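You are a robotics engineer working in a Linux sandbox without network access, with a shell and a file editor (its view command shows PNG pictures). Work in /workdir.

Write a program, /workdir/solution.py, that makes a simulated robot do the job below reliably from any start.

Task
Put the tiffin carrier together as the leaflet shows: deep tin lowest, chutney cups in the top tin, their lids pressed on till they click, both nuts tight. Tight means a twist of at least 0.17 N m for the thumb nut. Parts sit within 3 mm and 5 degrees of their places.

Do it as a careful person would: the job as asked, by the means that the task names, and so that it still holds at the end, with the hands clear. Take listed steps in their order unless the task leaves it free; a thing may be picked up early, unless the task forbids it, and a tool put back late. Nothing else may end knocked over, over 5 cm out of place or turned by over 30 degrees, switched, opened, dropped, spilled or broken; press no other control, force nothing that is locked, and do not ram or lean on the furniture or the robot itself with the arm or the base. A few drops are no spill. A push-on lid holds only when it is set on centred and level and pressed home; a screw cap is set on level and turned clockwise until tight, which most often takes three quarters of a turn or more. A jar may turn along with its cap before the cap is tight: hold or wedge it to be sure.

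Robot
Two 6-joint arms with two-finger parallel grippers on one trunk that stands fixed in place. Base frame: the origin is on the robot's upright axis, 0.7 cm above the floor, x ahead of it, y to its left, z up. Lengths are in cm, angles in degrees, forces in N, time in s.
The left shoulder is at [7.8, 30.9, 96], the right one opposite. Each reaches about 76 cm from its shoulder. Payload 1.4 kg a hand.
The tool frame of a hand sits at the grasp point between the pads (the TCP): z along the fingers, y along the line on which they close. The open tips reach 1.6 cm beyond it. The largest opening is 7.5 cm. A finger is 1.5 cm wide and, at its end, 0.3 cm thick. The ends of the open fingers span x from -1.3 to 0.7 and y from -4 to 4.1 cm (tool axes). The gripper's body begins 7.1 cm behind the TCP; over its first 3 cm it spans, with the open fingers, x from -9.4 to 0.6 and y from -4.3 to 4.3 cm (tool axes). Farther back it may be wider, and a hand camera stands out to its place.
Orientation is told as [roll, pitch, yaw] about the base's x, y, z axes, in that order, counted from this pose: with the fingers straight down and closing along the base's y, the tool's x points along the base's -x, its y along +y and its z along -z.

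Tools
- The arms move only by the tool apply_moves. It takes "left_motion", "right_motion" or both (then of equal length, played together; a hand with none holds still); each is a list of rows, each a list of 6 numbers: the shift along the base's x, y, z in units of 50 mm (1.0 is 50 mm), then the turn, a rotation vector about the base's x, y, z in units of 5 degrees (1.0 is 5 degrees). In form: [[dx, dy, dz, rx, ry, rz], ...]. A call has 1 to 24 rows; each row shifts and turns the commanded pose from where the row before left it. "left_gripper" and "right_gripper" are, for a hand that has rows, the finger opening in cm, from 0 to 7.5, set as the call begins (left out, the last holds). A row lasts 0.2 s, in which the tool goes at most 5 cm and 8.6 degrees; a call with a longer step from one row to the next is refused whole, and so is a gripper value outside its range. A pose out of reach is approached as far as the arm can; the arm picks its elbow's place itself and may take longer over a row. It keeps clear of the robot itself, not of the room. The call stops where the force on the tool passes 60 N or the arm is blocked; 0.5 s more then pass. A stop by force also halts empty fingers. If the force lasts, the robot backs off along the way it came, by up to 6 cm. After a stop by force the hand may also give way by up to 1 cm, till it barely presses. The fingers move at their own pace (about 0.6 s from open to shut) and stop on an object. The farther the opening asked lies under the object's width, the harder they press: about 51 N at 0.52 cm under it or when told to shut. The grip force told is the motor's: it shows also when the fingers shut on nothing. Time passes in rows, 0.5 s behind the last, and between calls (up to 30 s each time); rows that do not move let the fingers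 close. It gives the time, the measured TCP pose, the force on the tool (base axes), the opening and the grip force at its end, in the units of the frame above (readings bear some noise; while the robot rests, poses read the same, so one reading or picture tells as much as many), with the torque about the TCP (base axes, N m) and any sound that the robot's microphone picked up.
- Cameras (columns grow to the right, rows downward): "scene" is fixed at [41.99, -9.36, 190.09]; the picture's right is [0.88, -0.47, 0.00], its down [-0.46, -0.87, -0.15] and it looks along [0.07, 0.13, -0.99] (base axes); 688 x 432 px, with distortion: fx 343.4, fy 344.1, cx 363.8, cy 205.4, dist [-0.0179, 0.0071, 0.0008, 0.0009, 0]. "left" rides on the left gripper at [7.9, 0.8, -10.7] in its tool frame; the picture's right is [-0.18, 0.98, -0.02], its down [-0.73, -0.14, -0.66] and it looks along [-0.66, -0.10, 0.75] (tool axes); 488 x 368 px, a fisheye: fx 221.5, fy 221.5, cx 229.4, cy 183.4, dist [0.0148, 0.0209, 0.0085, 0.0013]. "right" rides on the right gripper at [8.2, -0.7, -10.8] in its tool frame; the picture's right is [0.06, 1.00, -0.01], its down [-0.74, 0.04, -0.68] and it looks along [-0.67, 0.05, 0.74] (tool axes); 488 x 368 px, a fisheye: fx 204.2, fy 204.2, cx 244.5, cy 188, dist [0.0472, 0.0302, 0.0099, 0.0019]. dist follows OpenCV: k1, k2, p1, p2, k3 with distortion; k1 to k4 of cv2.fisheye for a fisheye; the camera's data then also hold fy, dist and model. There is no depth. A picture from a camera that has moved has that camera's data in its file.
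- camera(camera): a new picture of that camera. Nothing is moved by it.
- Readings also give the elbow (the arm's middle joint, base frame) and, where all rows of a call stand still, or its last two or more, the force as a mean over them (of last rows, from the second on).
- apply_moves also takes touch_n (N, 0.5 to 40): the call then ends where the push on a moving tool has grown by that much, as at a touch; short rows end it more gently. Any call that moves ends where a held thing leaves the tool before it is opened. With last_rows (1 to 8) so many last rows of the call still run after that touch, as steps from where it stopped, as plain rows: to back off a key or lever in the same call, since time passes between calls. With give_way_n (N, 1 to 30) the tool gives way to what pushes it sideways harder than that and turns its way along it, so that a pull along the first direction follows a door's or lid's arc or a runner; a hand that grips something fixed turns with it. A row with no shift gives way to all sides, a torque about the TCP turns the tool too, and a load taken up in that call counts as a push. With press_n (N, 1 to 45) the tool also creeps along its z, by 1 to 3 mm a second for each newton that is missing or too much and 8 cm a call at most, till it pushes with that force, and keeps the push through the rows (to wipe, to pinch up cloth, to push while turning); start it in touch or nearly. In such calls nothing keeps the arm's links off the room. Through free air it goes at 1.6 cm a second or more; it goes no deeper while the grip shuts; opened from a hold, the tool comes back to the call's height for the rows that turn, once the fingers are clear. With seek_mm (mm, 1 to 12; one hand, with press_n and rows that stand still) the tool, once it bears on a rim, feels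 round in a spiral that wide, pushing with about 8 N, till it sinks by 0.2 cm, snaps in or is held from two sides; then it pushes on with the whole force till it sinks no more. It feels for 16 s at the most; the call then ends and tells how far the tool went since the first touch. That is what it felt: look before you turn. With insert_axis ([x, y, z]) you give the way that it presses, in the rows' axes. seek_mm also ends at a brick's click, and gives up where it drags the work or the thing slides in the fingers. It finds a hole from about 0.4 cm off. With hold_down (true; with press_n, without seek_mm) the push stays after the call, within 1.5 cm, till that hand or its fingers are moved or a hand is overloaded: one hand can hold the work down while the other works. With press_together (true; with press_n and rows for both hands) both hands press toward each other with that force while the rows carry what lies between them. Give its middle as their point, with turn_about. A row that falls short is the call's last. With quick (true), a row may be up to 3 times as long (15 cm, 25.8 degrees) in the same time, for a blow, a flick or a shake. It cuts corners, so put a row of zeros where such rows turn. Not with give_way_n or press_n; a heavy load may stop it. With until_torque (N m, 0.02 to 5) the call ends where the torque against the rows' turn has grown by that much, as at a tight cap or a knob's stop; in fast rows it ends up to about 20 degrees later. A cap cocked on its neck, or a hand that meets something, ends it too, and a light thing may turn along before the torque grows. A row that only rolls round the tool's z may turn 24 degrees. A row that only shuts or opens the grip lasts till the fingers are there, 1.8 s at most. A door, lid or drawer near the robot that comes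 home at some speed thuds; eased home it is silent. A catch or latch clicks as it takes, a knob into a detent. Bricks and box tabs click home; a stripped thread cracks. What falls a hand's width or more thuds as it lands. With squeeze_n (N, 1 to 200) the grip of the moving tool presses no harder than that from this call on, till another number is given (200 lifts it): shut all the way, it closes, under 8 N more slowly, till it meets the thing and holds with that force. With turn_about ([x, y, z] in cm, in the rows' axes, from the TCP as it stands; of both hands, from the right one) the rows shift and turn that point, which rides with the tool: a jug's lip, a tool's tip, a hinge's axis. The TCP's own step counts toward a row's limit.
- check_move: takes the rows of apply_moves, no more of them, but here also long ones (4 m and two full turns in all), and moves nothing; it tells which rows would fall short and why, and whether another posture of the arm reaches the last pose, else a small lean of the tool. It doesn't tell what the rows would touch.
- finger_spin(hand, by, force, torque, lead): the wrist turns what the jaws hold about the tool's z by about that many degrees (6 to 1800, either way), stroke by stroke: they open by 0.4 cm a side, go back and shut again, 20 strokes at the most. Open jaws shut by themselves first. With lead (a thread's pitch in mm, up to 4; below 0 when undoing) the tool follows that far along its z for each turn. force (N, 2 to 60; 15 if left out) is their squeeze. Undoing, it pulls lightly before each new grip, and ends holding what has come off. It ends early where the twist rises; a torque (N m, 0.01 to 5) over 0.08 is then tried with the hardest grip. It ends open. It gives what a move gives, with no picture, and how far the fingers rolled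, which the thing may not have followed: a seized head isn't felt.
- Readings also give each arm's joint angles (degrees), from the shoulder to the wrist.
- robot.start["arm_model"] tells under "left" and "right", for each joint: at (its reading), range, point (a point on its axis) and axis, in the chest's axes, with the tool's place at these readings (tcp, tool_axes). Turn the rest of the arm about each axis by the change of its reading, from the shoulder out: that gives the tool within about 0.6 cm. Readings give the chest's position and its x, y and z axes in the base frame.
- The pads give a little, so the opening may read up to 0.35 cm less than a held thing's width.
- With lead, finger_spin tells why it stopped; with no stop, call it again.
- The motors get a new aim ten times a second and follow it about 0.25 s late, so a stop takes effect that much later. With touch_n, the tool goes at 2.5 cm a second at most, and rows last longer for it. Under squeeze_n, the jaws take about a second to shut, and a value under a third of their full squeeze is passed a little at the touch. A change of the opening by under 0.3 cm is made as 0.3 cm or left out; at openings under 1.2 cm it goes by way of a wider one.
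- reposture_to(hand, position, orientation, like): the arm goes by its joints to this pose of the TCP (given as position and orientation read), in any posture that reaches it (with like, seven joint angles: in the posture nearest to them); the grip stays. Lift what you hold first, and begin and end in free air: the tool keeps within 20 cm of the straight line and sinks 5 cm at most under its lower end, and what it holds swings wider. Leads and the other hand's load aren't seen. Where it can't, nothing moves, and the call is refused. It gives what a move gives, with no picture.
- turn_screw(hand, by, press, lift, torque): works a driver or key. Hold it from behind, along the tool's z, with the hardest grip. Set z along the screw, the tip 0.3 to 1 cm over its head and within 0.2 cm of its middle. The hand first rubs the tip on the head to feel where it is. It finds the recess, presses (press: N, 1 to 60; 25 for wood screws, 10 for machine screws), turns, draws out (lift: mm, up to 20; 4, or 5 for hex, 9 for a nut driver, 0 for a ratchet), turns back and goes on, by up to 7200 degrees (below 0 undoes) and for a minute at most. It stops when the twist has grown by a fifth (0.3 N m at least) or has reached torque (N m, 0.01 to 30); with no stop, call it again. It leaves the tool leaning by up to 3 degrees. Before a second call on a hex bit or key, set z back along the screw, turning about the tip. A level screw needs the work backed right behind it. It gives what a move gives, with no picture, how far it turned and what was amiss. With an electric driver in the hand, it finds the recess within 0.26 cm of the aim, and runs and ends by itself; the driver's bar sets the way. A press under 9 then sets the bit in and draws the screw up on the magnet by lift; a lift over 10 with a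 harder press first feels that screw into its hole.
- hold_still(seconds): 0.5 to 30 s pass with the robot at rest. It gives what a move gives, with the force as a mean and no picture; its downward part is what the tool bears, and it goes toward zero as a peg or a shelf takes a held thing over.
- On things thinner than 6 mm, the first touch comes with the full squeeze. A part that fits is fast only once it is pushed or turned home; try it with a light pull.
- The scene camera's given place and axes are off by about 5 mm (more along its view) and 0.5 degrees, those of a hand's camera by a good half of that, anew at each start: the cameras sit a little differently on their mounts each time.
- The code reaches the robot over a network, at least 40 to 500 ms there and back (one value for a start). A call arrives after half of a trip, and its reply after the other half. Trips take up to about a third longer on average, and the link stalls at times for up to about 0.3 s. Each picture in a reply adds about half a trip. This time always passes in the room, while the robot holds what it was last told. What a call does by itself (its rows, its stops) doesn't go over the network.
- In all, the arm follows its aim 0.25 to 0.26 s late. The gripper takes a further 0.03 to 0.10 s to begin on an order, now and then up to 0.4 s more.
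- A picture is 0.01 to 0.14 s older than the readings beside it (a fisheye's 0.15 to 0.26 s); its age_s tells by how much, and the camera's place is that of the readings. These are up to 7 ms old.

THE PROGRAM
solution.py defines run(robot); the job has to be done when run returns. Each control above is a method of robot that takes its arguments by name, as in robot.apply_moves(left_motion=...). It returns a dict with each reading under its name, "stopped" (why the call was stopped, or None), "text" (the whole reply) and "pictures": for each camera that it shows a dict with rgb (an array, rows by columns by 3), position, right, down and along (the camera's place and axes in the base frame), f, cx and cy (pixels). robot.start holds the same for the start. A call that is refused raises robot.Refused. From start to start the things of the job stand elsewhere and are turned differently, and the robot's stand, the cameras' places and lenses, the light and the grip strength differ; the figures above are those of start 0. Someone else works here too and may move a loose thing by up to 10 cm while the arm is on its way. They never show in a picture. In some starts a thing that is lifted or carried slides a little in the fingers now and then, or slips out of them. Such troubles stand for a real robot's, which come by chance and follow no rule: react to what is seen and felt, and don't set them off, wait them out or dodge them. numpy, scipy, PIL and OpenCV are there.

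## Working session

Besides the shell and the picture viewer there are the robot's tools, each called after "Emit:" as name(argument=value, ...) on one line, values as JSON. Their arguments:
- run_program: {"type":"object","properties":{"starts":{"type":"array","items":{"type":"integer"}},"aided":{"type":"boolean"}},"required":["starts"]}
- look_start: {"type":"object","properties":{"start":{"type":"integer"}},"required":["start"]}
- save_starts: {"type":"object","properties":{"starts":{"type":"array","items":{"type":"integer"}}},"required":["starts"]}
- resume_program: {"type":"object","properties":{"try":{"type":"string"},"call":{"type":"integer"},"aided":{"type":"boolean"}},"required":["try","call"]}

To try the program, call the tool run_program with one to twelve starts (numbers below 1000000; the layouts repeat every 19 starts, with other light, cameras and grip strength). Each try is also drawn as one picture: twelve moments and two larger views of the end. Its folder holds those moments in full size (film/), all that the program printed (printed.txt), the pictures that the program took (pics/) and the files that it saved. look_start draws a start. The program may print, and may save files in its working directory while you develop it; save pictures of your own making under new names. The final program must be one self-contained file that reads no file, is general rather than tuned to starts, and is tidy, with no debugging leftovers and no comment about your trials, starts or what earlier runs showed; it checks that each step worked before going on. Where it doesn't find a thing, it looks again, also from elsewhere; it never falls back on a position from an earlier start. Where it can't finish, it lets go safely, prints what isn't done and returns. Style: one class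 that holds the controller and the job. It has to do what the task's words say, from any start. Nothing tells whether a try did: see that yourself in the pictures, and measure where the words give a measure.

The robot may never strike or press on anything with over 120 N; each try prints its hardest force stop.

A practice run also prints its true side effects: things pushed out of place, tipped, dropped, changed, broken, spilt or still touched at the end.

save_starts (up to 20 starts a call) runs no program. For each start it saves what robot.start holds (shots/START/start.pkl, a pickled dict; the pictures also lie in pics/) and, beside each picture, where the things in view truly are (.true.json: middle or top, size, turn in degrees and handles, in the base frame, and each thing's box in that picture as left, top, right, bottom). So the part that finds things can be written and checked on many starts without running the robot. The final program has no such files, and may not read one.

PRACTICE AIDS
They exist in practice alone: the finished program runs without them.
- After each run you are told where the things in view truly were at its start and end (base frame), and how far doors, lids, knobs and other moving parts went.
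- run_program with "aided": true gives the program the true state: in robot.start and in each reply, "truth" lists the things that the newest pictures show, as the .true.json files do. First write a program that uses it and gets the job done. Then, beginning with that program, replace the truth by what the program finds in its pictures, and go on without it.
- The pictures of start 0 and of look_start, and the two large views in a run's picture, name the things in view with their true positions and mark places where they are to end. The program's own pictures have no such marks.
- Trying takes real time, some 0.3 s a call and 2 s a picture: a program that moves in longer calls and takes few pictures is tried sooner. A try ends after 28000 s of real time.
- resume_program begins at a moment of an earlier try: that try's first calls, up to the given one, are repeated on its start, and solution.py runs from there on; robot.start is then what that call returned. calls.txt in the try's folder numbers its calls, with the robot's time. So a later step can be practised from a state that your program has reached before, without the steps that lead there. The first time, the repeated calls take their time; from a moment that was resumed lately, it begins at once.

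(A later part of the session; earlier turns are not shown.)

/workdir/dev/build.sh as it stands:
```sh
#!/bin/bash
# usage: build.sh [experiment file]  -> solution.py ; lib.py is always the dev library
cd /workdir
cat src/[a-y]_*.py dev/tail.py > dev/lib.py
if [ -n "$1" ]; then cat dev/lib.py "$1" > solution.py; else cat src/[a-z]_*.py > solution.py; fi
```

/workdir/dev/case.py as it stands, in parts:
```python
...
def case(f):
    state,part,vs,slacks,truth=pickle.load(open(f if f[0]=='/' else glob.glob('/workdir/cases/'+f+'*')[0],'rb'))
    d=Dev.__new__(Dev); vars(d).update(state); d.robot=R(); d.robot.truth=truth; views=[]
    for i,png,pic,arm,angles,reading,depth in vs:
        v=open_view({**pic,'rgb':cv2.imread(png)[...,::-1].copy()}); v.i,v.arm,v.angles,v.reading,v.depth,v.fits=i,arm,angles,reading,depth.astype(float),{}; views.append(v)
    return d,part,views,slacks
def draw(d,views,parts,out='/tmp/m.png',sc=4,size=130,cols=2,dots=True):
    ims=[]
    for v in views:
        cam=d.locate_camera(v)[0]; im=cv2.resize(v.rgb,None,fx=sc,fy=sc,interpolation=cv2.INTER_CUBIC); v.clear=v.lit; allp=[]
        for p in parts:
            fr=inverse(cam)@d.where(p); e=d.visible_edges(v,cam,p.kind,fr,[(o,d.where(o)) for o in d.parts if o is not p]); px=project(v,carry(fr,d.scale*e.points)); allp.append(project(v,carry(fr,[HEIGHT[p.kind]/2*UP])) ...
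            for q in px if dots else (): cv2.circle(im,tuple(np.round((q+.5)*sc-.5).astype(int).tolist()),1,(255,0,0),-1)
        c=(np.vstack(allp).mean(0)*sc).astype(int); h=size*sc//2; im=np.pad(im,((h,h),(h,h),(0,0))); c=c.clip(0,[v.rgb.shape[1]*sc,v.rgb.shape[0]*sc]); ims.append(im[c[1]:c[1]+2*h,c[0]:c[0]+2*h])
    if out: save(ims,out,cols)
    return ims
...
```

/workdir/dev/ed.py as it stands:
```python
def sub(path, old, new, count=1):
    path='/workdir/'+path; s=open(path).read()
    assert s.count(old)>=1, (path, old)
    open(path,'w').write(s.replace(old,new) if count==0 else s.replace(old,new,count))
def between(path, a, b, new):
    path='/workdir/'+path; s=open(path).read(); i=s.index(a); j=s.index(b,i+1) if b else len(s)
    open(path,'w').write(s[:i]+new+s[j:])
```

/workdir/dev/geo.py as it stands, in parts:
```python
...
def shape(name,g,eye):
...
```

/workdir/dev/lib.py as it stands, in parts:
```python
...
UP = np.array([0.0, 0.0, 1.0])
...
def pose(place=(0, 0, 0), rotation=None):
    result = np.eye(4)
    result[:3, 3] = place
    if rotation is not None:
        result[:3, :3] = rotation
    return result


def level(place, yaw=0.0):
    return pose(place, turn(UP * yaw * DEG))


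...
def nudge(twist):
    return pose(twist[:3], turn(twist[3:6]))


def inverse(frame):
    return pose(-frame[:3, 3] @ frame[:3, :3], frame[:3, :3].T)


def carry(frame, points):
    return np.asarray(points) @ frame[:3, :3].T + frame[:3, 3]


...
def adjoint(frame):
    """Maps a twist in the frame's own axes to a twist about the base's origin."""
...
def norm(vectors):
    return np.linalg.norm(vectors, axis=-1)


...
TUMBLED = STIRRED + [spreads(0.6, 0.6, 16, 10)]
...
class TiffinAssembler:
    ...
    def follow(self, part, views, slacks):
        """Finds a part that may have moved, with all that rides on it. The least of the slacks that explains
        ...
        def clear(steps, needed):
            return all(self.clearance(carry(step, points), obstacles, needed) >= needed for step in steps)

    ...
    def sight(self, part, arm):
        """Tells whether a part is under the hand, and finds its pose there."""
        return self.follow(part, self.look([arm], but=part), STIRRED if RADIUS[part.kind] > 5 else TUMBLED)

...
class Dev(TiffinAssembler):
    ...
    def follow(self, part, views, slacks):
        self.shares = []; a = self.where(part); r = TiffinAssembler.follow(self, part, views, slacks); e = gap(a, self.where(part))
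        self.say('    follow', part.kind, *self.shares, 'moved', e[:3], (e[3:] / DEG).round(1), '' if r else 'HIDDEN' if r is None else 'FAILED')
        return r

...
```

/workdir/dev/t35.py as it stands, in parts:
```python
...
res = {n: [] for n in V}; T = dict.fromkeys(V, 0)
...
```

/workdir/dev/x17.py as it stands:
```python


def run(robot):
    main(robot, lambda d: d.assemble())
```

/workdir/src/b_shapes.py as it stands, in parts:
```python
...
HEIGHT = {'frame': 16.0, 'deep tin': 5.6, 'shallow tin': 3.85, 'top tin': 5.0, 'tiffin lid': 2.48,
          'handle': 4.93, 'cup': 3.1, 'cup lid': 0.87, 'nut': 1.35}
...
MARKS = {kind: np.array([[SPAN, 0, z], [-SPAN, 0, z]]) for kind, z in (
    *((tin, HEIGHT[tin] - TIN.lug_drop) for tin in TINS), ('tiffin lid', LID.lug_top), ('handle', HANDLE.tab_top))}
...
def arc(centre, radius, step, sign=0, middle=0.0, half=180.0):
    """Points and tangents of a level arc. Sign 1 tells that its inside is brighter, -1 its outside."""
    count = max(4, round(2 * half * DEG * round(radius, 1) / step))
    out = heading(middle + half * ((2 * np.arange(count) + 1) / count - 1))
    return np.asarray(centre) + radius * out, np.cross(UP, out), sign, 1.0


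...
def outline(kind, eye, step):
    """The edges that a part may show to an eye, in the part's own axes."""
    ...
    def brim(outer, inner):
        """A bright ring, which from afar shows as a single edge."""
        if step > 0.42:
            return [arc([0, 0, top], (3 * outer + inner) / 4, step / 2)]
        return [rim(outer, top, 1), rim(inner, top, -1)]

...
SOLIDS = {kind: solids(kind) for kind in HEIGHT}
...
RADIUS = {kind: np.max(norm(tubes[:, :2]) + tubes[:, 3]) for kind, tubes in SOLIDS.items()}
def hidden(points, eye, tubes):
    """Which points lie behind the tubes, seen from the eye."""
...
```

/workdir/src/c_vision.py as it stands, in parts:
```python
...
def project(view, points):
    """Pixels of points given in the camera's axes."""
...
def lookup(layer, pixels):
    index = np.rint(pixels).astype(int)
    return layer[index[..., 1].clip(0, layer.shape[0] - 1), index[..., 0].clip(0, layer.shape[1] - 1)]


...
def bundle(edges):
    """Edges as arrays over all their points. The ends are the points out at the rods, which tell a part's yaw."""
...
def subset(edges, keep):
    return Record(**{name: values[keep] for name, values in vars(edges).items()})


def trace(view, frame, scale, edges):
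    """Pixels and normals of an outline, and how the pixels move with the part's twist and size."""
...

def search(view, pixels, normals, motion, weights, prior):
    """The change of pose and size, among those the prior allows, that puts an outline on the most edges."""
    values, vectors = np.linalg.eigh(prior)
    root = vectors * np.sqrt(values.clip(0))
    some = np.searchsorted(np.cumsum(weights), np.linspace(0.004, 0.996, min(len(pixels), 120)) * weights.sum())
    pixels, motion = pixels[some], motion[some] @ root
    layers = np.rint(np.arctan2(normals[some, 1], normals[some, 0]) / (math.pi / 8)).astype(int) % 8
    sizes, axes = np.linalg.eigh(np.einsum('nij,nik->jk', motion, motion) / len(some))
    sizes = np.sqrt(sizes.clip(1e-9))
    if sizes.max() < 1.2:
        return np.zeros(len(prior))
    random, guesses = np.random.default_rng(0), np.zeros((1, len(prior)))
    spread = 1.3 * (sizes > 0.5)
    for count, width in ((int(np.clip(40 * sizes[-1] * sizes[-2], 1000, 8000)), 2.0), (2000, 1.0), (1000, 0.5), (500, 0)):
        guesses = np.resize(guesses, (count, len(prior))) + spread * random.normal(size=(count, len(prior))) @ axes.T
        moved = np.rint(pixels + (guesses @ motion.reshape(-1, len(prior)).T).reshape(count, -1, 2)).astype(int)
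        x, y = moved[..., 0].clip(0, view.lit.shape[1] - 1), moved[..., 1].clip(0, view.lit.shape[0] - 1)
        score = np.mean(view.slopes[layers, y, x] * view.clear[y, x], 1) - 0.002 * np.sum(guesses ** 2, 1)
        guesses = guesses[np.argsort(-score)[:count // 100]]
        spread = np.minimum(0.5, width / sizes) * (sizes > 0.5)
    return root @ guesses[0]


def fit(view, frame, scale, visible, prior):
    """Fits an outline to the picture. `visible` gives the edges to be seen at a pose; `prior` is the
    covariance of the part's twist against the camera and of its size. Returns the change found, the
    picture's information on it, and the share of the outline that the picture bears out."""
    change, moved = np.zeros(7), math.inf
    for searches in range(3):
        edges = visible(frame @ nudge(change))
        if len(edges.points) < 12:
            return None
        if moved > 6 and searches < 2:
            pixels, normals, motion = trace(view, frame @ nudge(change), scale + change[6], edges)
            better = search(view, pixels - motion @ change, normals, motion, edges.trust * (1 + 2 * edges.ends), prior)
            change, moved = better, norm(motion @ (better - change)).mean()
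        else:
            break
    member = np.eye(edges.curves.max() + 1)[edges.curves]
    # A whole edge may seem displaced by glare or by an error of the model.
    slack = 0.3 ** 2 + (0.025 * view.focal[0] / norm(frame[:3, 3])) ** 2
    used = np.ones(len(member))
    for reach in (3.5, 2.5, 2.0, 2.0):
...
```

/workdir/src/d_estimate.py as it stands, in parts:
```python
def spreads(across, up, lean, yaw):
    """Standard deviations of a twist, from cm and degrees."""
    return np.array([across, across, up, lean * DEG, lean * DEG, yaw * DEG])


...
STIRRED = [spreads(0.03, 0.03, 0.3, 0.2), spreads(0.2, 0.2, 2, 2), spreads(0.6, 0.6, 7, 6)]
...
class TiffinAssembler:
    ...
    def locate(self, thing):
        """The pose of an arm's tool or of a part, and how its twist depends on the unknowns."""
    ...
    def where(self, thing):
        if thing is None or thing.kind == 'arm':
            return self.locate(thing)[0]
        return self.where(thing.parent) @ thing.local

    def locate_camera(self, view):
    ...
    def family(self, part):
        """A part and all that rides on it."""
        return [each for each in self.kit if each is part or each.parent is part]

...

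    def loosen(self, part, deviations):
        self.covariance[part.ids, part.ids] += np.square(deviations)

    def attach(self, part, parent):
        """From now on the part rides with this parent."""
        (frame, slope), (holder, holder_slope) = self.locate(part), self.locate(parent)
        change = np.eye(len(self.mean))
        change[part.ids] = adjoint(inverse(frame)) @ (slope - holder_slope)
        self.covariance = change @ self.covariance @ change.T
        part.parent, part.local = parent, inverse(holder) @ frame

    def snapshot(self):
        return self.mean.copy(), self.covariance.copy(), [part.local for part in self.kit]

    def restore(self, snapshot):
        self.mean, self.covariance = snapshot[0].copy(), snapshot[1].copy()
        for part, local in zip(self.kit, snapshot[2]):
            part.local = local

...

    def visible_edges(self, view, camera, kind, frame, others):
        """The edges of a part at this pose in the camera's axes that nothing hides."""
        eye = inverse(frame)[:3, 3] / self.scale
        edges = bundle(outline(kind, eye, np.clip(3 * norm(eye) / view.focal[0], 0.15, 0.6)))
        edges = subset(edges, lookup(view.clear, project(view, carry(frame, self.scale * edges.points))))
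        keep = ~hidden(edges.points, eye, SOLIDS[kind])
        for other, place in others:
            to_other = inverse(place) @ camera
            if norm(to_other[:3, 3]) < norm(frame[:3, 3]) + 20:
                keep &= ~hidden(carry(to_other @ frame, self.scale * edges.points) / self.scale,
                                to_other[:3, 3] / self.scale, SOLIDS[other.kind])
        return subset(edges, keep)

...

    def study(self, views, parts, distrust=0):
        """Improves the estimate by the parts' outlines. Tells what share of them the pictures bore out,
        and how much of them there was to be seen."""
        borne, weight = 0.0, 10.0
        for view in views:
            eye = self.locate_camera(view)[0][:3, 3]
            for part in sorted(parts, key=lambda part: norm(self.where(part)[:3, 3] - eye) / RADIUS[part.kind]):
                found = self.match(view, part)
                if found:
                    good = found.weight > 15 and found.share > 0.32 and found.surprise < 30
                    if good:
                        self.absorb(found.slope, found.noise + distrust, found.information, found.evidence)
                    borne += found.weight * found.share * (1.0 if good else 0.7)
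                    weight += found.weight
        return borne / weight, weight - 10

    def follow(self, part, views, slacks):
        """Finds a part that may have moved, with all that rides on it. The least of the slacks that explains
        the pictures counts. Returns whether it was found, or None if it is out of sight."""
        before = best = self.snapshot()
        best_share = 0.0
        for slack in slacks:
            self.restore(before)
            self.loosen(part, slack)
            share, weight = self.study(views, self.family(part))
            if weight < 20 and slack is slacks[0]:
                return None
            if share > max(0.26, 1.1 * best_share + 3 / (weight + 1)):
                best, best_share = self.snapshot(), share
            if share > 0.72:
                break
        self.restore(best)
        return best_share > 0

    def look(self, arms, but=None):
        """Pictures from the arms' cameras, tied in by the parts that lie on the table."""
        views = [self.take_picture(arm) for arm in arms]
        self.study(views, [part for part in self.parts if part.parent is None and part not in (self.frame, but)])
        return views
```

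View /tmp/m.png

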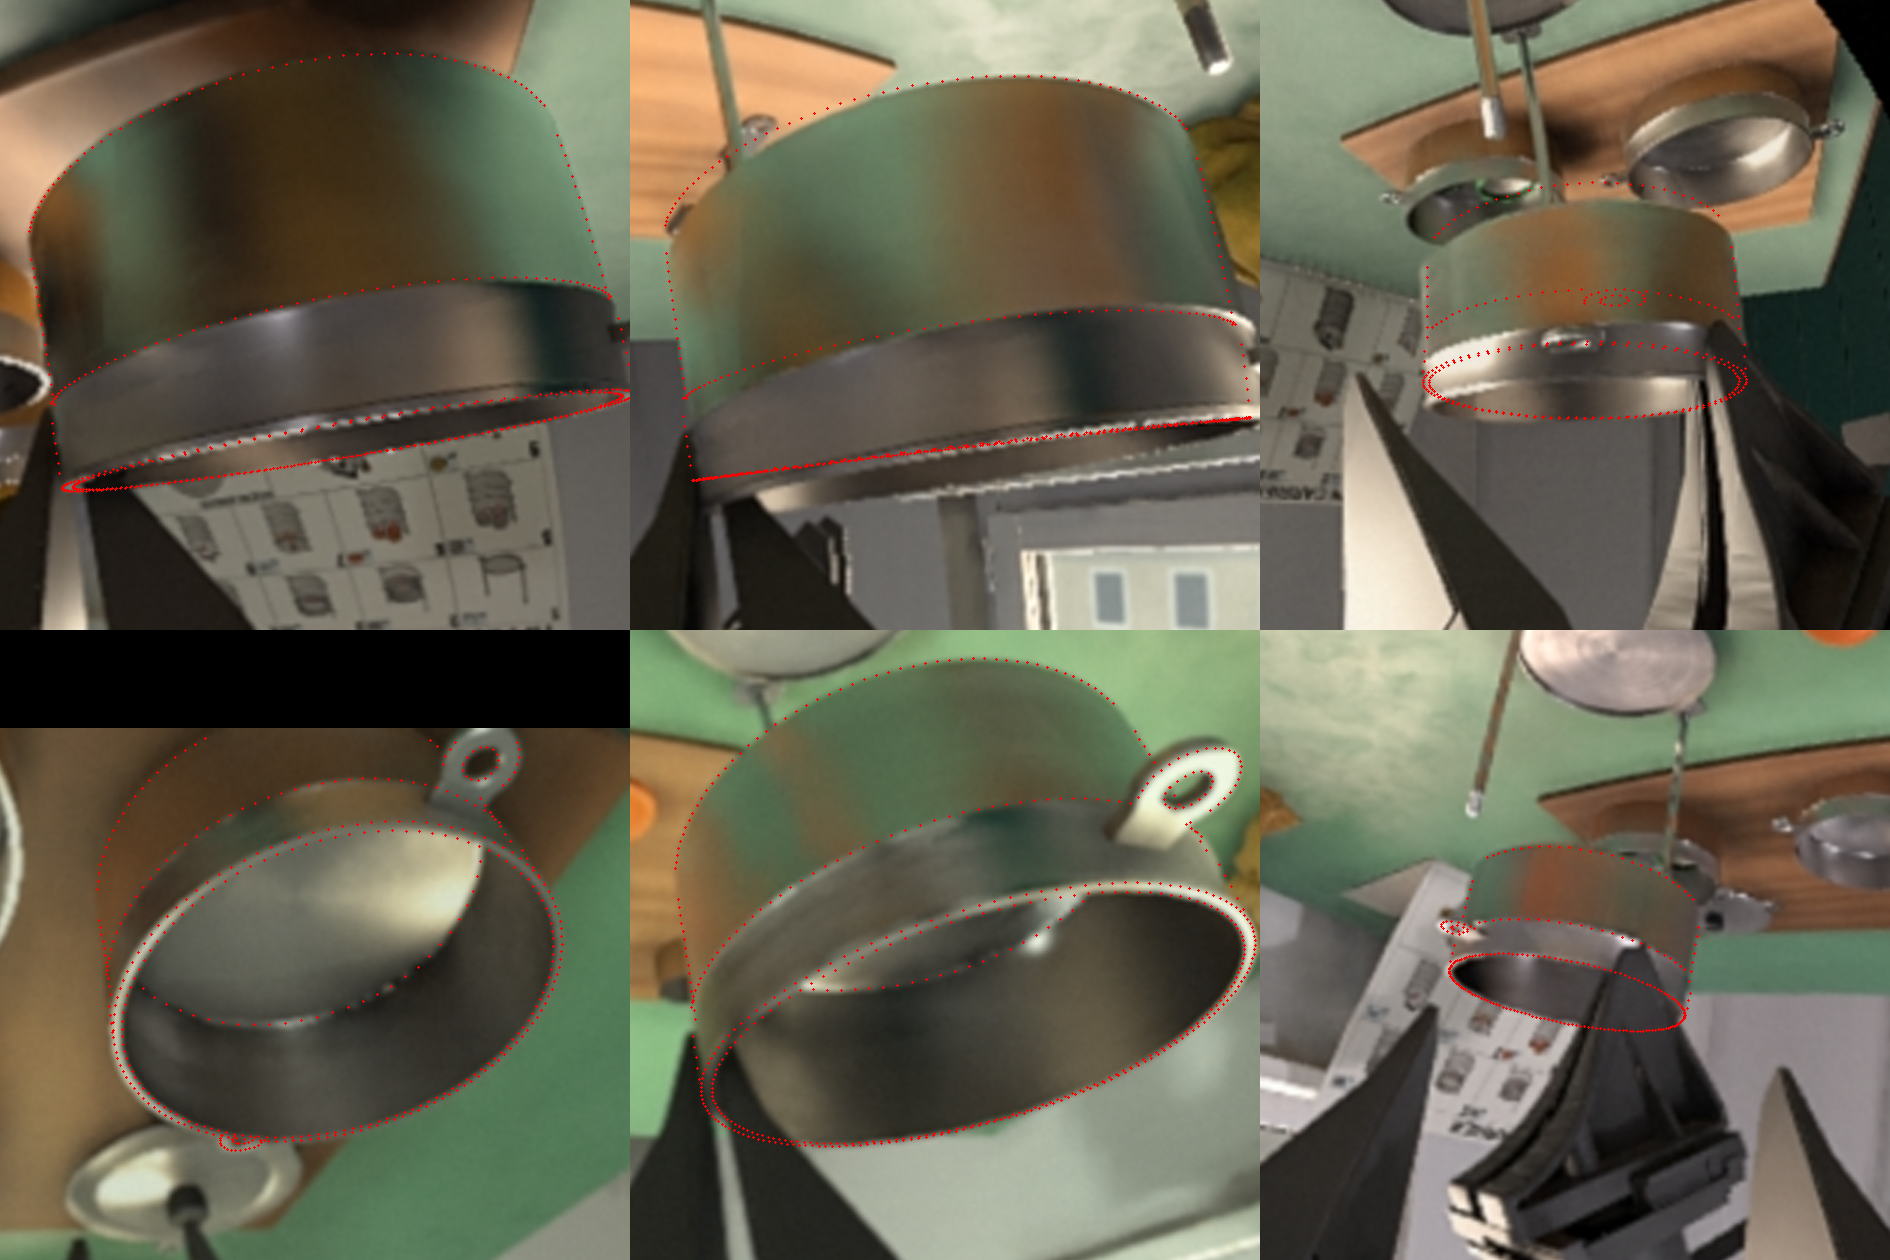

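```bash
cd /workdir/dev; export OMP_NUM_THREADS=1; cat > t43.py <<'EOF'
# perturb held parts by plausible slips and see whether follow() recovers
from case import *
import sys,collections
rng=np.random.default_rng(1); res=collections.defaultdict(list); t0=time.process_time()
fs=[f for f in sorted(glob.glob('/workdir/cases/028_*')) if 'frame' not in f and not('start7' in f and 560<int(f.split('_')[2])<1040) and not ('start0' in f and int(f.split('_')[2])>70)]
for f in fs[int(sys.argv[1])::2]:
    d,p,vs,sl=case(f); d.say=lambda *a:None
    if p.parent not in d.arms or not d.follow(p,vs,sl[:2]): continue
    good=p.local
    for k in range(3):
        d,p,vs,sl=case(f); d.say=lambda *a:None
        g=pose([0,0,1.]); p.local=g@nudge(rng.normal(size=6)*[.3,.03,.3,.01,.12 if RADIUS[p.kind]>5 else .25,.02])@inverse(g)@good@level([0,0,0],rng.normal()*3)
        M=np.vstack([MARKS[p.kind],[0,0,HEIGHT[p.kind]]]); e0=norm(carry(p.local,M)-carry(good,M)).max()
        r=d.follow(p,vs,TUMBLED); e=norm(carry(p.local,M)-carry(good,M)).max()
        res[p.kind,len(vs)].append('%.2f'%e if e<.15 else '%.2f(%.1f%s)'%(e,e0,'' if r else 'F'))
bad=0;n=0
for k,v in sorted(res.items()): b=[x for x in v if '(' in x]; bad+=len(b); n+=len(v); print(k,len(v),'median',sorted(v)[len(v)//2],*b)
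print('bad',bad,'of',n,'cpu %.0f'%(time.process_time()-t0))
EOF
python t43.py 0 > /tmp/a.txt & python t43.py 1 > /tmp/b.txt; wait; cat /tmp/a.txt; tail -1 /tmp/b.txt
```

```text
('cup', 1) 9 median 0.27(0.4) 0.27(0.4) 1.82(1.4) 0.42(0.3) 0.25(0.5) 0.29(0.7) 0.23(0.5) 0.49(0.6) 0.17(0.4)
('cup', 2) 39 median 0.39(0.4) 0.84(0.8) 1.66(1.7F) 1.28(1.3F) 1.07(1.3) 0.19(0.2) 0.39(0.4) 0.46(0.8) 0.75(0.8) 0.26(0.9) 0.20(0.5) 0.25(0.5) 1.00(1.0F) 1.38(1.6) 0.36(0.3) 0.51(0.8) 0.50(0.6) 0.52(0.7) 2.03(2.0F) 0.53(0.6) 0.77(0.6) 0.39(1.0) 1.15(0.9) 1.44(1.5) 2.03(1.1) 0.30(0.3) 0.38(0.7) 0.36(0.6) 0.27(1.2) 0.81(1.1)
('cup lid', 1) 3 median 0.07 0.28(0.3)
('cup lid', 2) 24 median 0.12 0.36(0.3) 0.49(0.4) 0.30(0.4) 1.10(1.1) 0.17(0.5) 1.94(0.4) 0.48(0.7) 0.84(0.4) 0.81(0.6)
('deep tin', 1) 6 median 0.43(0.5) 0.96(0.7) 1.02(0.5) 0.43(0.5)
('deep tin', 2) 12 median 0.04
('handle', 1) 3 median 0.40(1.7) 1.03(1.7) 0.40(1.7)
('handle', 2) 3 median 0.08 0.37(0.7)
('shallow tin', 1) 3 median 0.07
('shallow tin', 2) 18 median 0.37(1.2) 0.18(0.6) 0.18(1.2) 1.03(0.9) 1.89(1.0) 0.65(1.3) 0.25(0.7) 1.19(0.8) 1.51(1.5) 1.32(2.1) 0.34(0.8) 0.33(0.4) 0.72(0.6) 0.37(1.2) 0.26(0.6) 1.03(0.5) 0.26(1.4)
('tiffin lid', 2) 6 median 0.45(0.8) 0.45(0.8) 0.96(0.8) 1.00(0.8) 0.26(0.7) 0.37(0.9) 0.37(0.9)
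('top tin', 1) 3 median 0.56(0.5) 0.56(0.5) 0.82(1.1) 0.33(0.4)
('top tin', 2) 9 median 0.05 0.69(1.0) 1.08(0.6) 0.84(2.2)
bad 81 of 138 cpu 46
bad 90 of 141 cpu 45
```

```bash
cd /workdir/dev; export OMP_NUM_THREADS=1; cat > e.py <<'EOF'
from ed import *
between('src/c_vision.py','def search(','def fit(','''def probes(view, pixels, normals, motion, edges, count):
    """Some points of a traced outline, chosen by how far its edges are trusted, with the map to look them up in."""
    weights = np.cumsum(edges.trust * (1 + 2 * edges.ends))
    some = np.searchsorted(weights, np.linspace(0.004, 0.996, min(len(pixels), count)) * weights[-1])
    layers = np.rint(np.arctan2(normals[some, 1], normals[some, 0]) / (math.pi / 8)).astype(int) % 8
    return Record(slopes=view.slopes, clear=view.clear, pixels=pixels[some], motion=motion[some], layers=layers)


def search(outlines, prior):
    """The change of pose and size, among those the prior allows, that puts the outlines' probes on the most edges."""
    def score(changes):
        total = 0
        for each in outlines:
            moved = each.pixels + (changes @ each.motion.reshape(-1, len(prior)).T).reshape(len(changes), -1, 2)
            x, y = (np.rint(moved[..., axis]).astype(int).clip(0, each.clear.shape[1 - axis] - 1) for axis in (0, 1))
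            total += np.sum(each.slopes[each.layers, y, x] * each.clear[y, x], 1)
        return total / len(motion)

    values, vectors = np.linalg.eigh(prior)
    root = vectors * np.sqrt(values.clip(0))
    motion = np.vstack([each.motion for each in outlines]) @ root
    sizes, axes = np.linalg.eigh(np.einsum('nij,nik->jk', motion, motion) / len(motion))
    sizes = np.sqrt(sizes.clip(1e-9))
    if sizes.max() < 1.2:
        return np.zeros(len(prior))
    random, guesses = np.random.default_rng(0), np.zeros((1, len(prior)))
    spread = 1.3 * (sizes > 0.5)
    for count, width in ((int(np.clip(40 * sizes[-1] * sizes[-2], 1000, 8000)), 2.0), (2000, 1.0), (1000, 0.5), (500, 0)):
        guesses = np.resize(guesses, (count, len(prior))) + spread * random.normal(size=(count, len(prior))) @ axes.T
        guesses = guesses[np.argsort(0.002 * np.sum(guesses ** 2, 1) - score(guesses @ root.T))[:count // 100]]
        spread = np.minimum(0.5, width / sizes) * (sizes > 0.5)
    return root @ guesses[0]


''')
sub('src/c_vision.py',"better = search(view, pixels - motion @ change, normals, motion, edges.trust * (1 + 2 * edges.ends), prior)","better = search([probes(view, pixels - motion @ change, normals, motion, edges, 120)], prior)")
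sub('src/b_shapes.py','''        """A bright ring, which from afar shows as a single edge."""
        if step > 0.42:
            return [arc([0, 0, top], (3 * outer + inner) / 4, step / 2)]
''','''        """A bright ring, which from afar or from the side shows as a single edge."""
        sidelong = eye[2] - top < 0.22 * norm(eye)
        if step > 0.42 or sidelong:
            return [arc([0, 0, top], (3 * outer + inner) / 4, step if sidelong else step / 2)]
''')
between('src/d_estimate.py','    def visible_edges(','    def study(','''    def visible_edges(self, view, part, change=np.zeros(6)):
        """The edges of a part that nothing hides in a picture, after a change of its pose."""
        camera, place = self.locate_camera(view)[0], self.where(part) @ nudge(change)
        frame = inverse(camera) @ place
        eye = inverse(frame)[:3, 3] / self.scale
        view.clear = view.lit & (view.depth > norm(frame[:3, 3]) + 2)
        edges = bundle(outline(part.kind, eye, np.clip(3 * norm(eye) / view.focal[0], 0.15, 0.6)))
        edges = subset(edges, lookup(view.clear, project(view, carry(frame, self.scale * edges.points))))
        points, keep = carry(place, self.scale * edges.points), True
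        for other in self.parts:
            to_other = inverse(self.where(other))
            eye = carry(to_other, camera[:3, 3])
            if norm(eye) < norm(frame[:3, 3]) + 20:
                keep &= ~hidden(carry(to_other, points) / self.scale, eye / self.scale, SOLIDS[other.kind])
        return subset(edges, keep)

    def match(self, view, part):
        """Fits a part's outline in a picture, without changing the estimate."""
        (frame, slope), (camera, camera_slope) = self.locate(part), self.locate_camera(view)
        slope = np.vstack([adjoint(inverse(frame)) @ (slope - camera_slope), np.eye(len(self.mean))[self.size]])
        frame = inverse(camera) @ frame
        distance = norm(frame[:3, 3])
        noise = np.diag(np.r_[spreads(0.001 * distance, 0.001 * distance, 0.1, 0.05), 0.003] ** 2)
        found = fit(view, frame, self.scale, partial(self.visible_edges, view, part), slope @ self.covariance @ slope.T + noise)
        if found:
            found.slope, found.noise = slope, noise
        return found

    def seek(self, part, views, slack):
        """Moves a part, within the slack, to where its outline meets the most edges in all the pictures at once."""
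        for share in (1.0, 0.3):
            outlines = []
            for view in views:
                edges, frame = self.visible_edges(view, part), inverse(self.locate_camera(view)[0]) @ self.where(part)
                if len(edges.points) > 12:
                    outlines.append(probes(view, *trace(view, frame, self.scale, edges), edges, 80))
            if outlines:
                part.local = part.local @ nudge(search(outlines, np.pad(self.play(part, share * slack), (0, 1))))

''')
sub('src/d_estimate.py','''    def loosen(self, part, deviations):
        self.covariance[part.ids, part.ids] += np.square(deviations)
''','''    def play(self, part, deviations):
        """The covariance of a part's twist if it moves by about so much. In a hand it mostly slides along the pads,
        swings about the line between them, or turns about its own axis."""
        if part.parent not in self.arms:
            return np.diag(np.square(deviations))
        ways = adjoint(inverse(part.local) @ pose(UP)) * deviations * [1, 0.2, 1, 0.15, 1, 0.2]
        return ways @ ways.T + np.diag([0, 0, 0, 0, 0, deviations[5] ** 2 / 4])

    def loosen(self, part, deviations):
        self.covariance[np.ix_(part.ids, part.ids)] += self.play(part, deviations)
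''')
sub('src/d_estimate.py','''            self.loosen(part, slack)
            share,''','''            if slack[0] > slacks[:2][-1][0]:
                self.seek(part, views, slack)
            self.loosen(part, np.minimum(slack, slacks[:2][-1]))
            share,''')
sub('src/c_vision.py',"edges = visible(frame @ nudge(change))","edges = visible(change)")
sub('src/c_vision.py',"gives the edges to be seen at a pose;","gives the edges to be seen after a change;")
sub('dev/case.py',"d.visible_edges(v,cam,p.kind,fr,[(o,d.where(o)) for o in d.parts if o is not p])","d.visible_edges(v,p)")
EOF
python e.py; bash build.sh dev/x17.py; sed -i "s/r=d.follow(p,vs,TUMBLED);/r=d.follow(p,vs,TUMBLED); sh=max(x[:4] for x in d.shares);/; s/    good=p.local/    good=p.local; gs=max(x[:4] for x in d.shares)/; s/'%.2f(%.1f%s)'%(e,e0,'' if r else 'F')/'%.2f(%.1f%s %s<%s)'%(e,e0,'' if r else 'F',sh[2:],gs[2:])/" t43.py
python t43.py 0 > /tmp/a.txt & python t43.py 1 > /tmp/b.txt; wait; cat /tmp/a.txt; tail -1 /tmp/b.txt
```

```text
('cup', 1) 9 median 0.38(0.5 57<48) 0.66(1.4 62<61) 0.59(0.3 62<61) 0.51(0.5 57<48) 0.26(0.7 53<48) 0.38(0.5 57<48) 0.78(1.0 65<62) 0.36(0.6 66<62)
('cup', 2) 39 median 0.16(0.6 55<58) 0.25(0.8 54<56) 1.66(1.7F 12<57) 0.18(0.2 47<46) 0.20(0.4 48<46) 0.20(0.8 46<46) 0.34(0.8 50<46) 0.27(0.5 64<65) 0.35(0.5 66<69) 0.97(1.0 37<69) 1.01(1.6 51<72) 0.37(0.3 68<72) 0.46(0.8 70<72) 0.16(0.6 55<58) 0.25(0.6 56<58) 0.34(0.6 70<71) 0.21(1.0 62<57) 0.17(1.1 58<64) 2.42(0.9 28<64) 1.48(1.5 34<64) 0.27(0.6 70<69)
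('cup lid', 1) 3 median 0.19(0.4 74<76) 0.17(0.3 75<76) 0.59(0.8 68<76) 0.19(0.4 74<76)
('cup lid', 2) 24 median 0.13 0.47(0.4F 48<65) 0.24(1.1 62<65) 0.67(0.7F 01<65) 0.44(0.3 56<62) 0.50(0.3 55<62) 0.50(0.4 57<61) 0.25(0.4 68<61) 1.95(1.1 62<59) 0.71(0.6 52<59) 0.16(0.5 67<68) 0.77(0.4 47<76)
('deep tin', 1) 6 median 0.42(0.5 63<59) 1.31(0.6 59<59) 1.20(0.5 56<59) 0.42(0.5 63<59)
('deep tin', 2) 12 median 0.04
('handle', 1) 3 median 0.09 0.48(0.7 73<69)
('handle', 2) 3 median 0.37(1.7 72<75) 0.16(0.2 73<75) 0.37(1.7 72<75) 0.41(1.7 74<75)
('shallow tin', 1) 3 median 0.10
('shallow tin', 2) 15 median 0.40(0.8 64<64) 0.18(1.3 63<63) 0.18(0.6 63<63) 0.45(1.0 67<60) 0.47(0.9 61<60) 0.47(1.3 66<60) 0.55(0.7 71<64) 0.40(0.8 64<64) 0.55(0.4 72<64) 0.40(0.8 67<68) 0.60(0.4 71<66) 0.19(1.1 69<66)
('tiffin lid', 2) 6 median 0.58(0.6 52<58) 0.58(0.6 52<58) 0.89(0.7 58<58) 0.91(0.6 60<58) 0.30(0.8 54<59)
('top tin', 1) 3 median 0.70(1.2 60<47) 0.62(0.6 58<47) 1.25(0.5 61<47) 0.70(1.2 60<47)
('top tin', 2) 9 median 0.06 0.72(0.5 66<54) 0.66(1.2 66<54) 0.73(0.4 65<54)
bad 69 of 135 cpu 50
bad 91 of 141 cpu 52
```

```bash
cd /workdir/dev; export OMP_NUM_THREADS=1; cat >> t43.py <<'EOF'
EOF
sed -i "s/^        res\[p.kind,len(vs)\]/        if e>.4 and len(vs)==2 and len(sys.argv)>2 and sys.argv[2] in p.kind and len(ims)<12: print(f[15:],d.shares,gap(np.eye(4),inverse(good)@p.local)*[1,1,1,57,57,57]); ims+=draw(d,vs,[p],None,2 if RADIUS[p.kind]>5 else 6,240 if RADIUS[p.kind]>5 else 80); save(ims,cols=4)\n&/; s/^rng=/ims=[]; rng=/" t43.py; python t43.py 0 ti | head -6
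```

```text
028_start7_0236_shallowtin.pkl ['0.15/379', '0.44/366', '0.67/366', '0.66/372'] [-0.22  0.29  0.05  0.05  1.33  0.94]
028_start7_0236_shallowtin.pkl ['0.23/397', '0.49/392', '0.60/379', '0.61/364'] [-0.08  0.26 -0.01 -0.33  0.59  1.52]
028_start7_0236_shallowtin.pkl ['0.14/457', '0.45/449', '0.60/380', '0.66/370'] [-0.23  0.22  0.   -0.81  0.93  1.3 ]
028_start7_0263_shallowtin.pkl ['0.45/383', '0.53/332', '0.69/345', '0.71/332'] [ 0.16  0.23  0.14 -1.21  0.16  1.74]
028_start7_0263_shallowtin.pkl ['0.23/445', '0.55/464', '0.63/390', '0.64/378'] [-0.05  0.21  0.16 -1.26  0.55  0.91]
028_start7_0263_shallowtin.pkl ['0.32/397', '0.64/341', '0.72/343', '0.70/346'] [ 0.08  0.26  0.14 -1.23  0.37  1.74]
```

View /tmp/m.png

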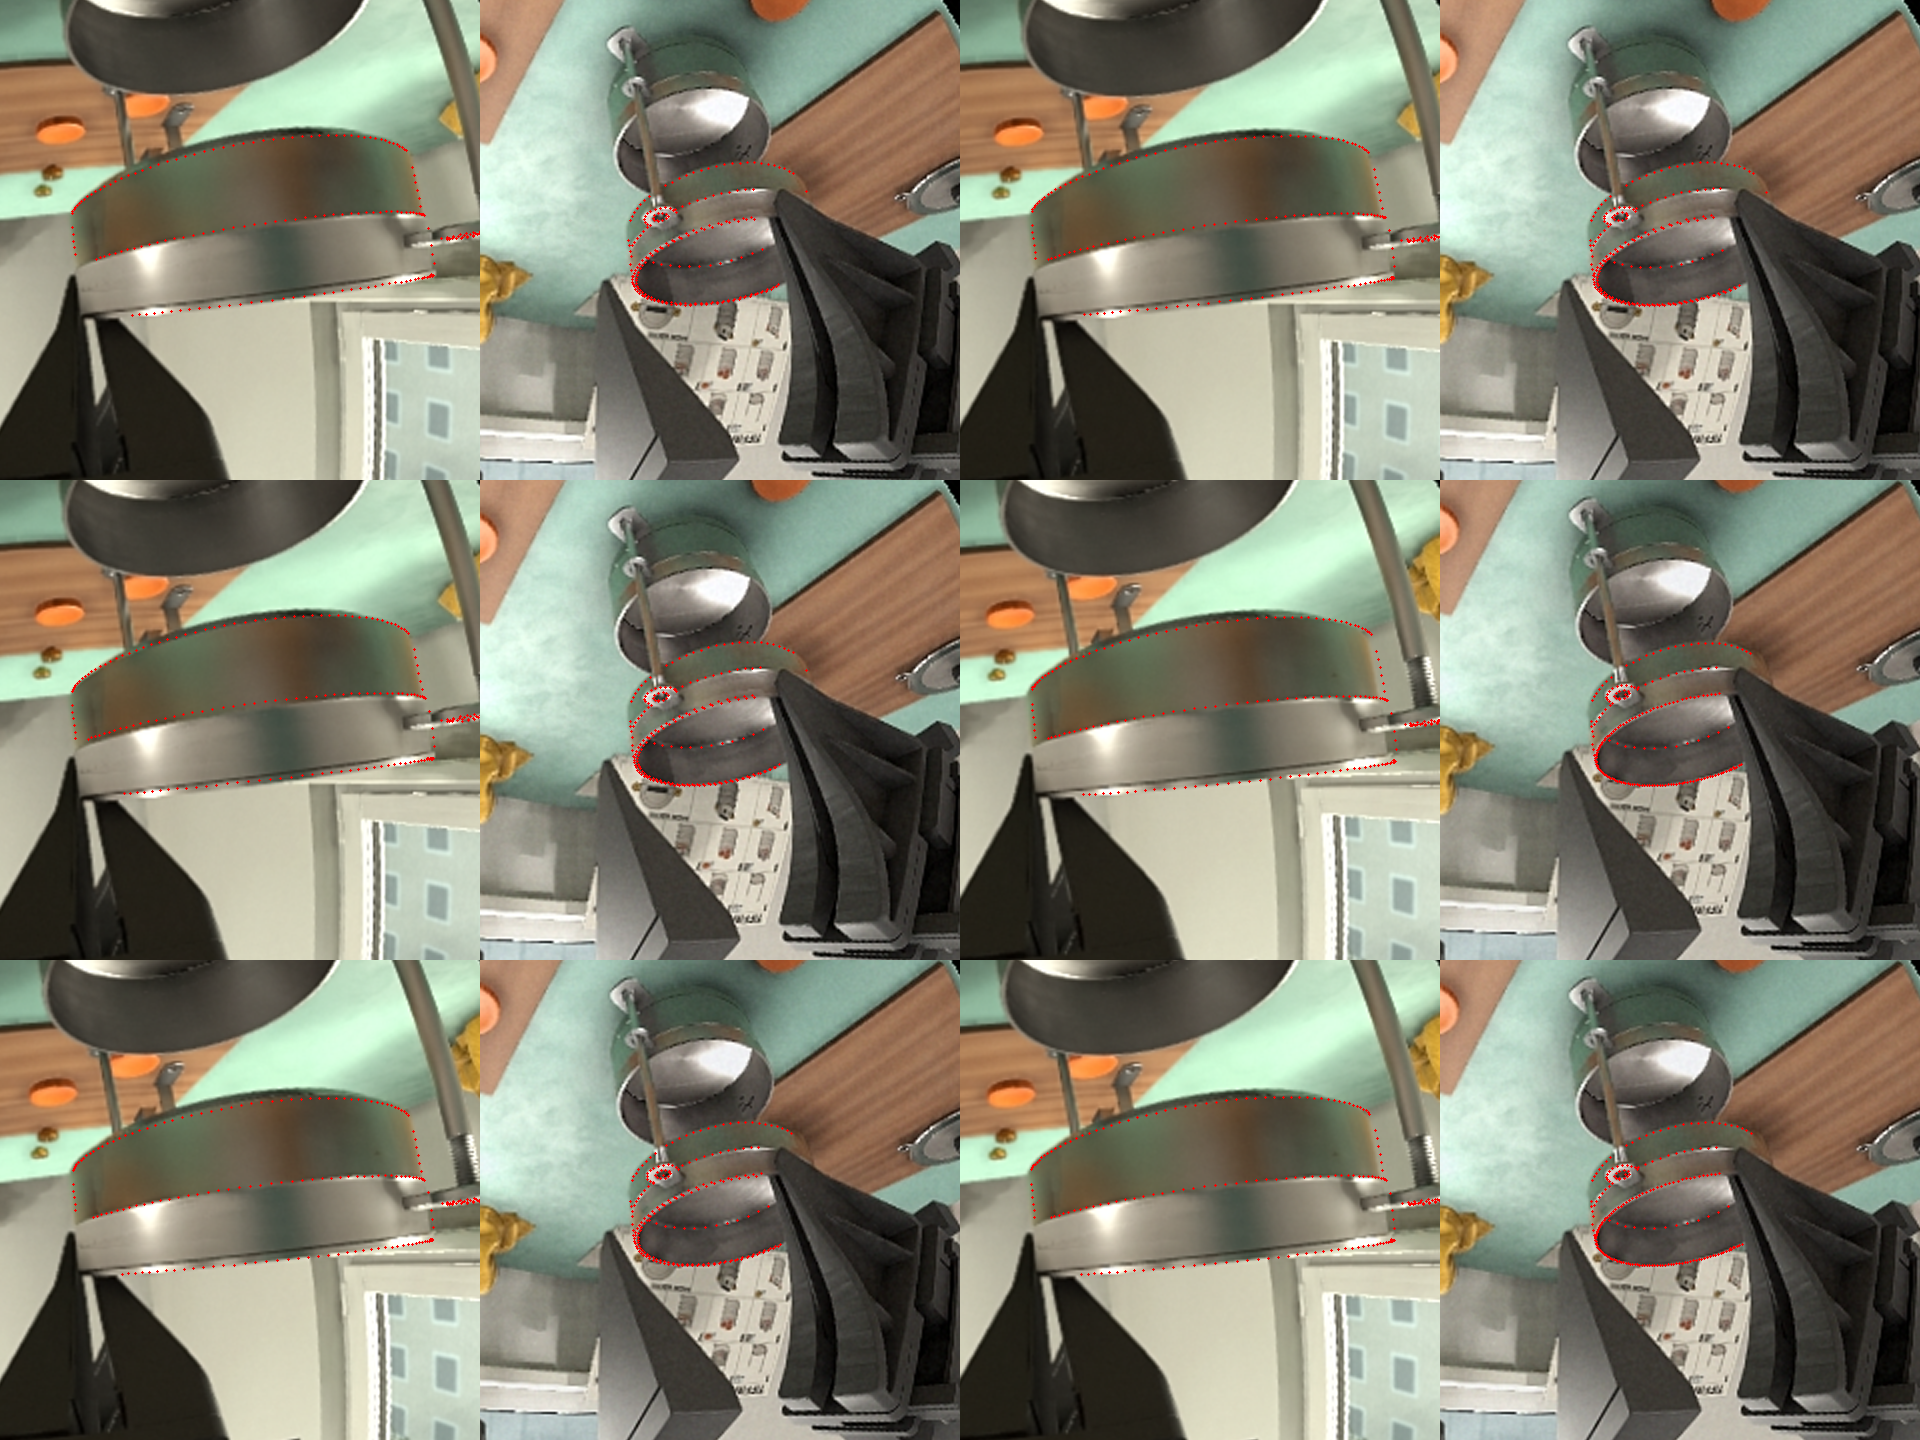

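```bash
cd /workdir/dev; export OMP_NUM_THREADS=1; cat > e.py <<'EOF'
from ed import *
between('src/d_estimate.py','    def play(','    def attach(','''    def loosen(self, part, deviations):
        self.covariance[part.ids, part.ids] += np.square(deviations)

''')
between('src/d_estimate.py','    def seek(','    def study(','''    def seek(self, part, views, slack):
        """Moves a part, within the slack, to where its outline meets the most edges in all the pictures at once."""
        ways = np.diag(slack)
        if part.parent in self.arms:  # it mostly slides along the pads, or swings about the line between them
            ways = np.hstack([adjoint(inverse(part.local) @ pose(UP)) * slack * [1, 0.2, 1, 0.2, 1, 0.3], ways[:, 5:] / 2])
        for share in (1.0, 0.1):
            outlines = []
            for view in views:
                edges, frame = self.visible_edges(view, part), inverse(self.locate_camera(view)[0]) @ self.where(part)
                if len(edges.points) > 12:
                    outlines.append(probes(view, *trace(view, frame, self.scale, edges), edges, 80))
            if outlines:
                part.local = part.local @ nudge(search(outlines, np.pad(share * ways @ ways.T, (0, 1))))

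''')
between('src/d_estimate.py','    def follow(','    def look(','''    def follow(self, part, views, slacks):
        """Finds a part that may have moved, with all that rides on it. The least of the slacks that explains
        the pictures counts. Returns whether it was found, or None if it is out of sight."""
        before = best = self.snapshot()
        best_share = 0.0
        for rank, slack in enumerate(slacks):
            self.restore(before)
            if rank > 1:
                self.seek(part, views, slack)
            self.loosen(part, slacks[min(rank, 1)])
            share, weight = self.study(views, self.family(part))
            if weight < 20 and rank == 0:
                return None
            if share > max(0.26, 1.03 * best_share + 5 / (weight + 1)):
                best, best_share = self.snapshot(), share
            if best_share > (0.55 if rank else 0.72):
                break
        self.restore(best)
        return best_share > 0

''')
sub('dev/t43.py','''    good=p.local;''','''    for k in range(3): d.loosen(p,STIRRED[1]); d.study(vs,[p])
    d.shares=d.shares[-1:]; snap=d.snapshot()
    good=p.local;''')
sub('dev/t43.py',"        d,p,vs,sl=case(f); d.say=lambda *a:None\n        g=","        d.restore(snap)\n        g=")
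EOF
python e.py; bash build.sh dev/x17.py;
python t43.py 0 cup > /tmp/a.txt & python t43.py 1 > /tmp/b.txt; wait; cat /tmp/a.txt; cat /tmp/b.txt | grep -v "'cup'"
```

```text
028_start5_0374_cup.pkl ['0.05/76', '0.10/79', '0.17/87', '0.12/82'] [  1.61  -0.42   0.09  -8.02 -37.78  -3.36]
028_start5_0464_cup.pkl ['0.00/10'] [-0.61  0.11  0.45  0.03  3.87  3.45]
028_start7_0517_cup.pkl ['0.11/55', '0.35/46', '0.43/54', '0.44/58'] [  1.3    0.57  -0.16   7.75 -27.77   0.39]
028_start7_0517_cup.pkl ['0.35/85', '0.59/84'] [-0.47 -0.18  0.24 -0.03  2.64  3.26]
028_start7_0539_cup.pkl ['0.46/60', '0.48/57', '0.47/54', '0.46/50'] [  0.47   0.11   0.07   3.71 -15.49  -1.99]
028_start7_0559_cup.pkl ['0.11/79', '0.26/100', '0.50/83', '0.46/87'] [-1.61 -0.96  1.21 -2.74 11.5   1.16]
('cup', 1) 9 median 0.31(0.5 57<58) 0.33(0.4 65<61) 0.97(1.3 63<61) 0.79(0.3 63<61) 0.24(0.7 56<58) 0.31(0.5 57<58) 0.22(0.7 60<65) 0.58(0.4 65<65)
('cup', 2) 39 median 0.10 1.66(1.7F 17<57) 0.18(0.2 48<42) 0.40(0.4 46<42) 0.77(0.8F 00<46) 0.16(0.2 48<46) 0.22(0.5 60<65) 1.43(1.6 44<67) 0.39(0.3 66<67) 0.56(0.8 59<67) 0.49(0.7 48<70) 2.23(2.0 50<61) 0.22(0.6 60<61) 0.40(0.6 61<61) 0.36(1.0 66<70) 1.48(1.5 27<60) 0.25(0.3 59<63) 0.57(0.6 67<69) 0.51(1.1 69<69) 0.44(1.1 69<69)
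('cup lid', 1) 3 median 0.08 0.20(0.3 68<78)
('cup lid', 2) 24 median 0.14 0.39(0.4F 21<63) 0.66(0.6F 32<63) 0.55(0.3 49<73) 0.79(0.5F 41<60) 0.24(0.4 63<60) 1.03(1.1 55<64) 0.37(0.5 56<64) 0.36(0.4 54<58) 0.37(0.7F 39<58) 0.62(0.4 49<68)
('deep tin', 1) 6 median 0.56(0.7 47<62) 0.56(0.7 47<62) 1.03(0.5 53<62) 0.78(0.5 54<62)
('deep tin', 2) 12 median 0.05 0.19(1.4 83<79)
('handle', 1) 3 median 0.38(1.7 74<75) 0.58(1.7 73<75) 0.38(1.7 74<75)
('handle', 2) 3 median 0.15 0.33(0.7 71<73)
('shallow tin', 1) 3 median 0.03
('shallow tin', 2) 18 median 0.15 0.64(0.9 62<52) 1.19(1.0 54<52) 0.75(1.1 56<52) 0.72(0.8 58<68) 0.51(0.8 64<65) 0.17(0.5 61<70) 0.54(1.2 59<70) 0.29(0.5 63<71)
('tiffin lid', 2) 6 median 0.09 0.73(0.8 59<57) 0.77(0.7 56<57)
('top tin', 1) 3 median 0.80(1.1 59<48) 0.58(0.5 70<48) 0.80(1.1 59<48) 0.91(0.4 58<48)
('top tin', 2) 9 median 0.05 0.27(1.0 66<63) 0.40(0.6 61<63) 0.26(2.3 65<63)
bad 60 of 138 cpu 32
('cup lid', 1) 6 median 0.88(0.7 56<77) 1.21(0.4 60<77) 0.90(1.1 68<77) 0.88(0.7 56<77) 0.35(0.3 76<80) 0.72(0.3 58<80)
('cup lid', 2) 21 median 0.11 0.40(0.7 56<69) 0.48(0.4 43<77) 0.19(0.4 71<77) 0.45(1.1 60<69) 0.41(0.5 63<69) 0.76(0.7 50<73) 0.50(0.9 55<55) 0.37(0.4F 26<55) 0.86(0.6 56<66)
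('deep tin', 1) 3 median 0.01
('deep tin', 2) 12 median 0.05 1.01(1.0 56<79)
('handle', 2) 6 median 0.39(0.7 58<64) 0.87(1.7 61<69) 0.44(0.5 63<64) 0.39(0.7 58<64) 0.32(0.7 69<64)
('nut', 1) 3 median 0.22(0.4 57<57) 0.18(0.4 61<57) 0.22(0.4 57<57) 0.27(0.3 57<57)
('shallow tin', 1) 3 median 0.84(1.3 58<61) 0.84(1.3 58<61) 1.00(0.7 65<61) 0.38(0.8 57<61)
('shallow tin', 2) 18 median 0.07 1.38(0.7 50<48) 0.50(1.0 39<48) 0.99(1.1 39<48) 0.31(0.5 60<64) 0.72(1.2 56<64)
('tiffin lid', 1) 3 median 1.21(0.8 52<49) 1.02(0.8 61<49) 2.15(0.8 59<49) 1.21(0.8 52<49)
('tiffin lid', 2) 3 median 0.12 0.20(0.9 59<62)
('top tin', 1) 3 median 0.03
('top tin', 2) 9 median 0.11 1.49(0.6 50<52) 0.49(0.5 57<52) 0.39(1.3 53<52) 0.44(0.4 61<64)
bad 70 of 141 cpu 33
```

```bash
cd /workdir/dev; export OMP_NUM_THREADS=1; sed -i 's/ and len(ims)<12: print/ and len(ims)<16 and f not in seen: seen.append(f); print/; s/^ims=\[\]/ims=[]; seen=[]/' t43.py; python t43.py 1 ti | grep pkl; cp /tmp/m.png /tmp/m1.png;  python t43.py 0 ti | grep pkl
```

```text
028_start7_0153_deeptin.pkl ['0.07/217', '0.56/283'] [-0.57  0.36  0.05  5.42  7.86 -1.26]
028_start7_0209_shallowtin.pkl ['0.24/388', '0.33/421', '0.36/405', '0.50/335'] [-0.18  0.82 -0.72  6.78  4.9  -4.44]
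028_start7_0297_shallowtin.pkl ['0.13/460', '0.56/390'] [-0.59 -0.23  0.06 -1.96  1.01 -2.79]
028_start7_0390_toptin.pkl ['0.43/242', '0.50/257', '0.50/291', '0.50/287'] [-0.09 -0.07  0.09  1.66 -0.44 10.71]
028_start7_0443_toptin.pkl ['0.59/414', '0.61/433'] [ 0.13  0.16 -0.01  1.58 -1.23  3.08]
028_start7_0196_shallowtin.pkl ['0.11/322', '0.51/386', '0.62/363'] [-0.17 -0.14  0.02 -0.42  0.26 -4.1 ]
028_start7_0236_shallowtin.pkl ['0.23/463', '0.58/421'] [-0.67 -0.16  0.15 -1.87  1.22 -2.58]
028_start7_0263_shallowtin.pkl ['0.34/445', '0.64/414'] [-0.46 -0.04  0.17 -0.92  1.05 -0.9 ]
028_start7_0290_shallowtin.pkl ['0.17/448', '0.59/423'] [-0.19  0.01  0.13 -0.53  1.15 -3.35]
028_start7_0405_toptin.pkl ['0.61/287', '0.61/311'] [ 0.17  0.12 -0.02 -0.43  0.17  1.68]
028_start7_1703_tiffinlid.pkl ['0.28/271', '0.59/278'] [ 0.03  0.4  -0.06  6.3  -0.51 -3.24]
```

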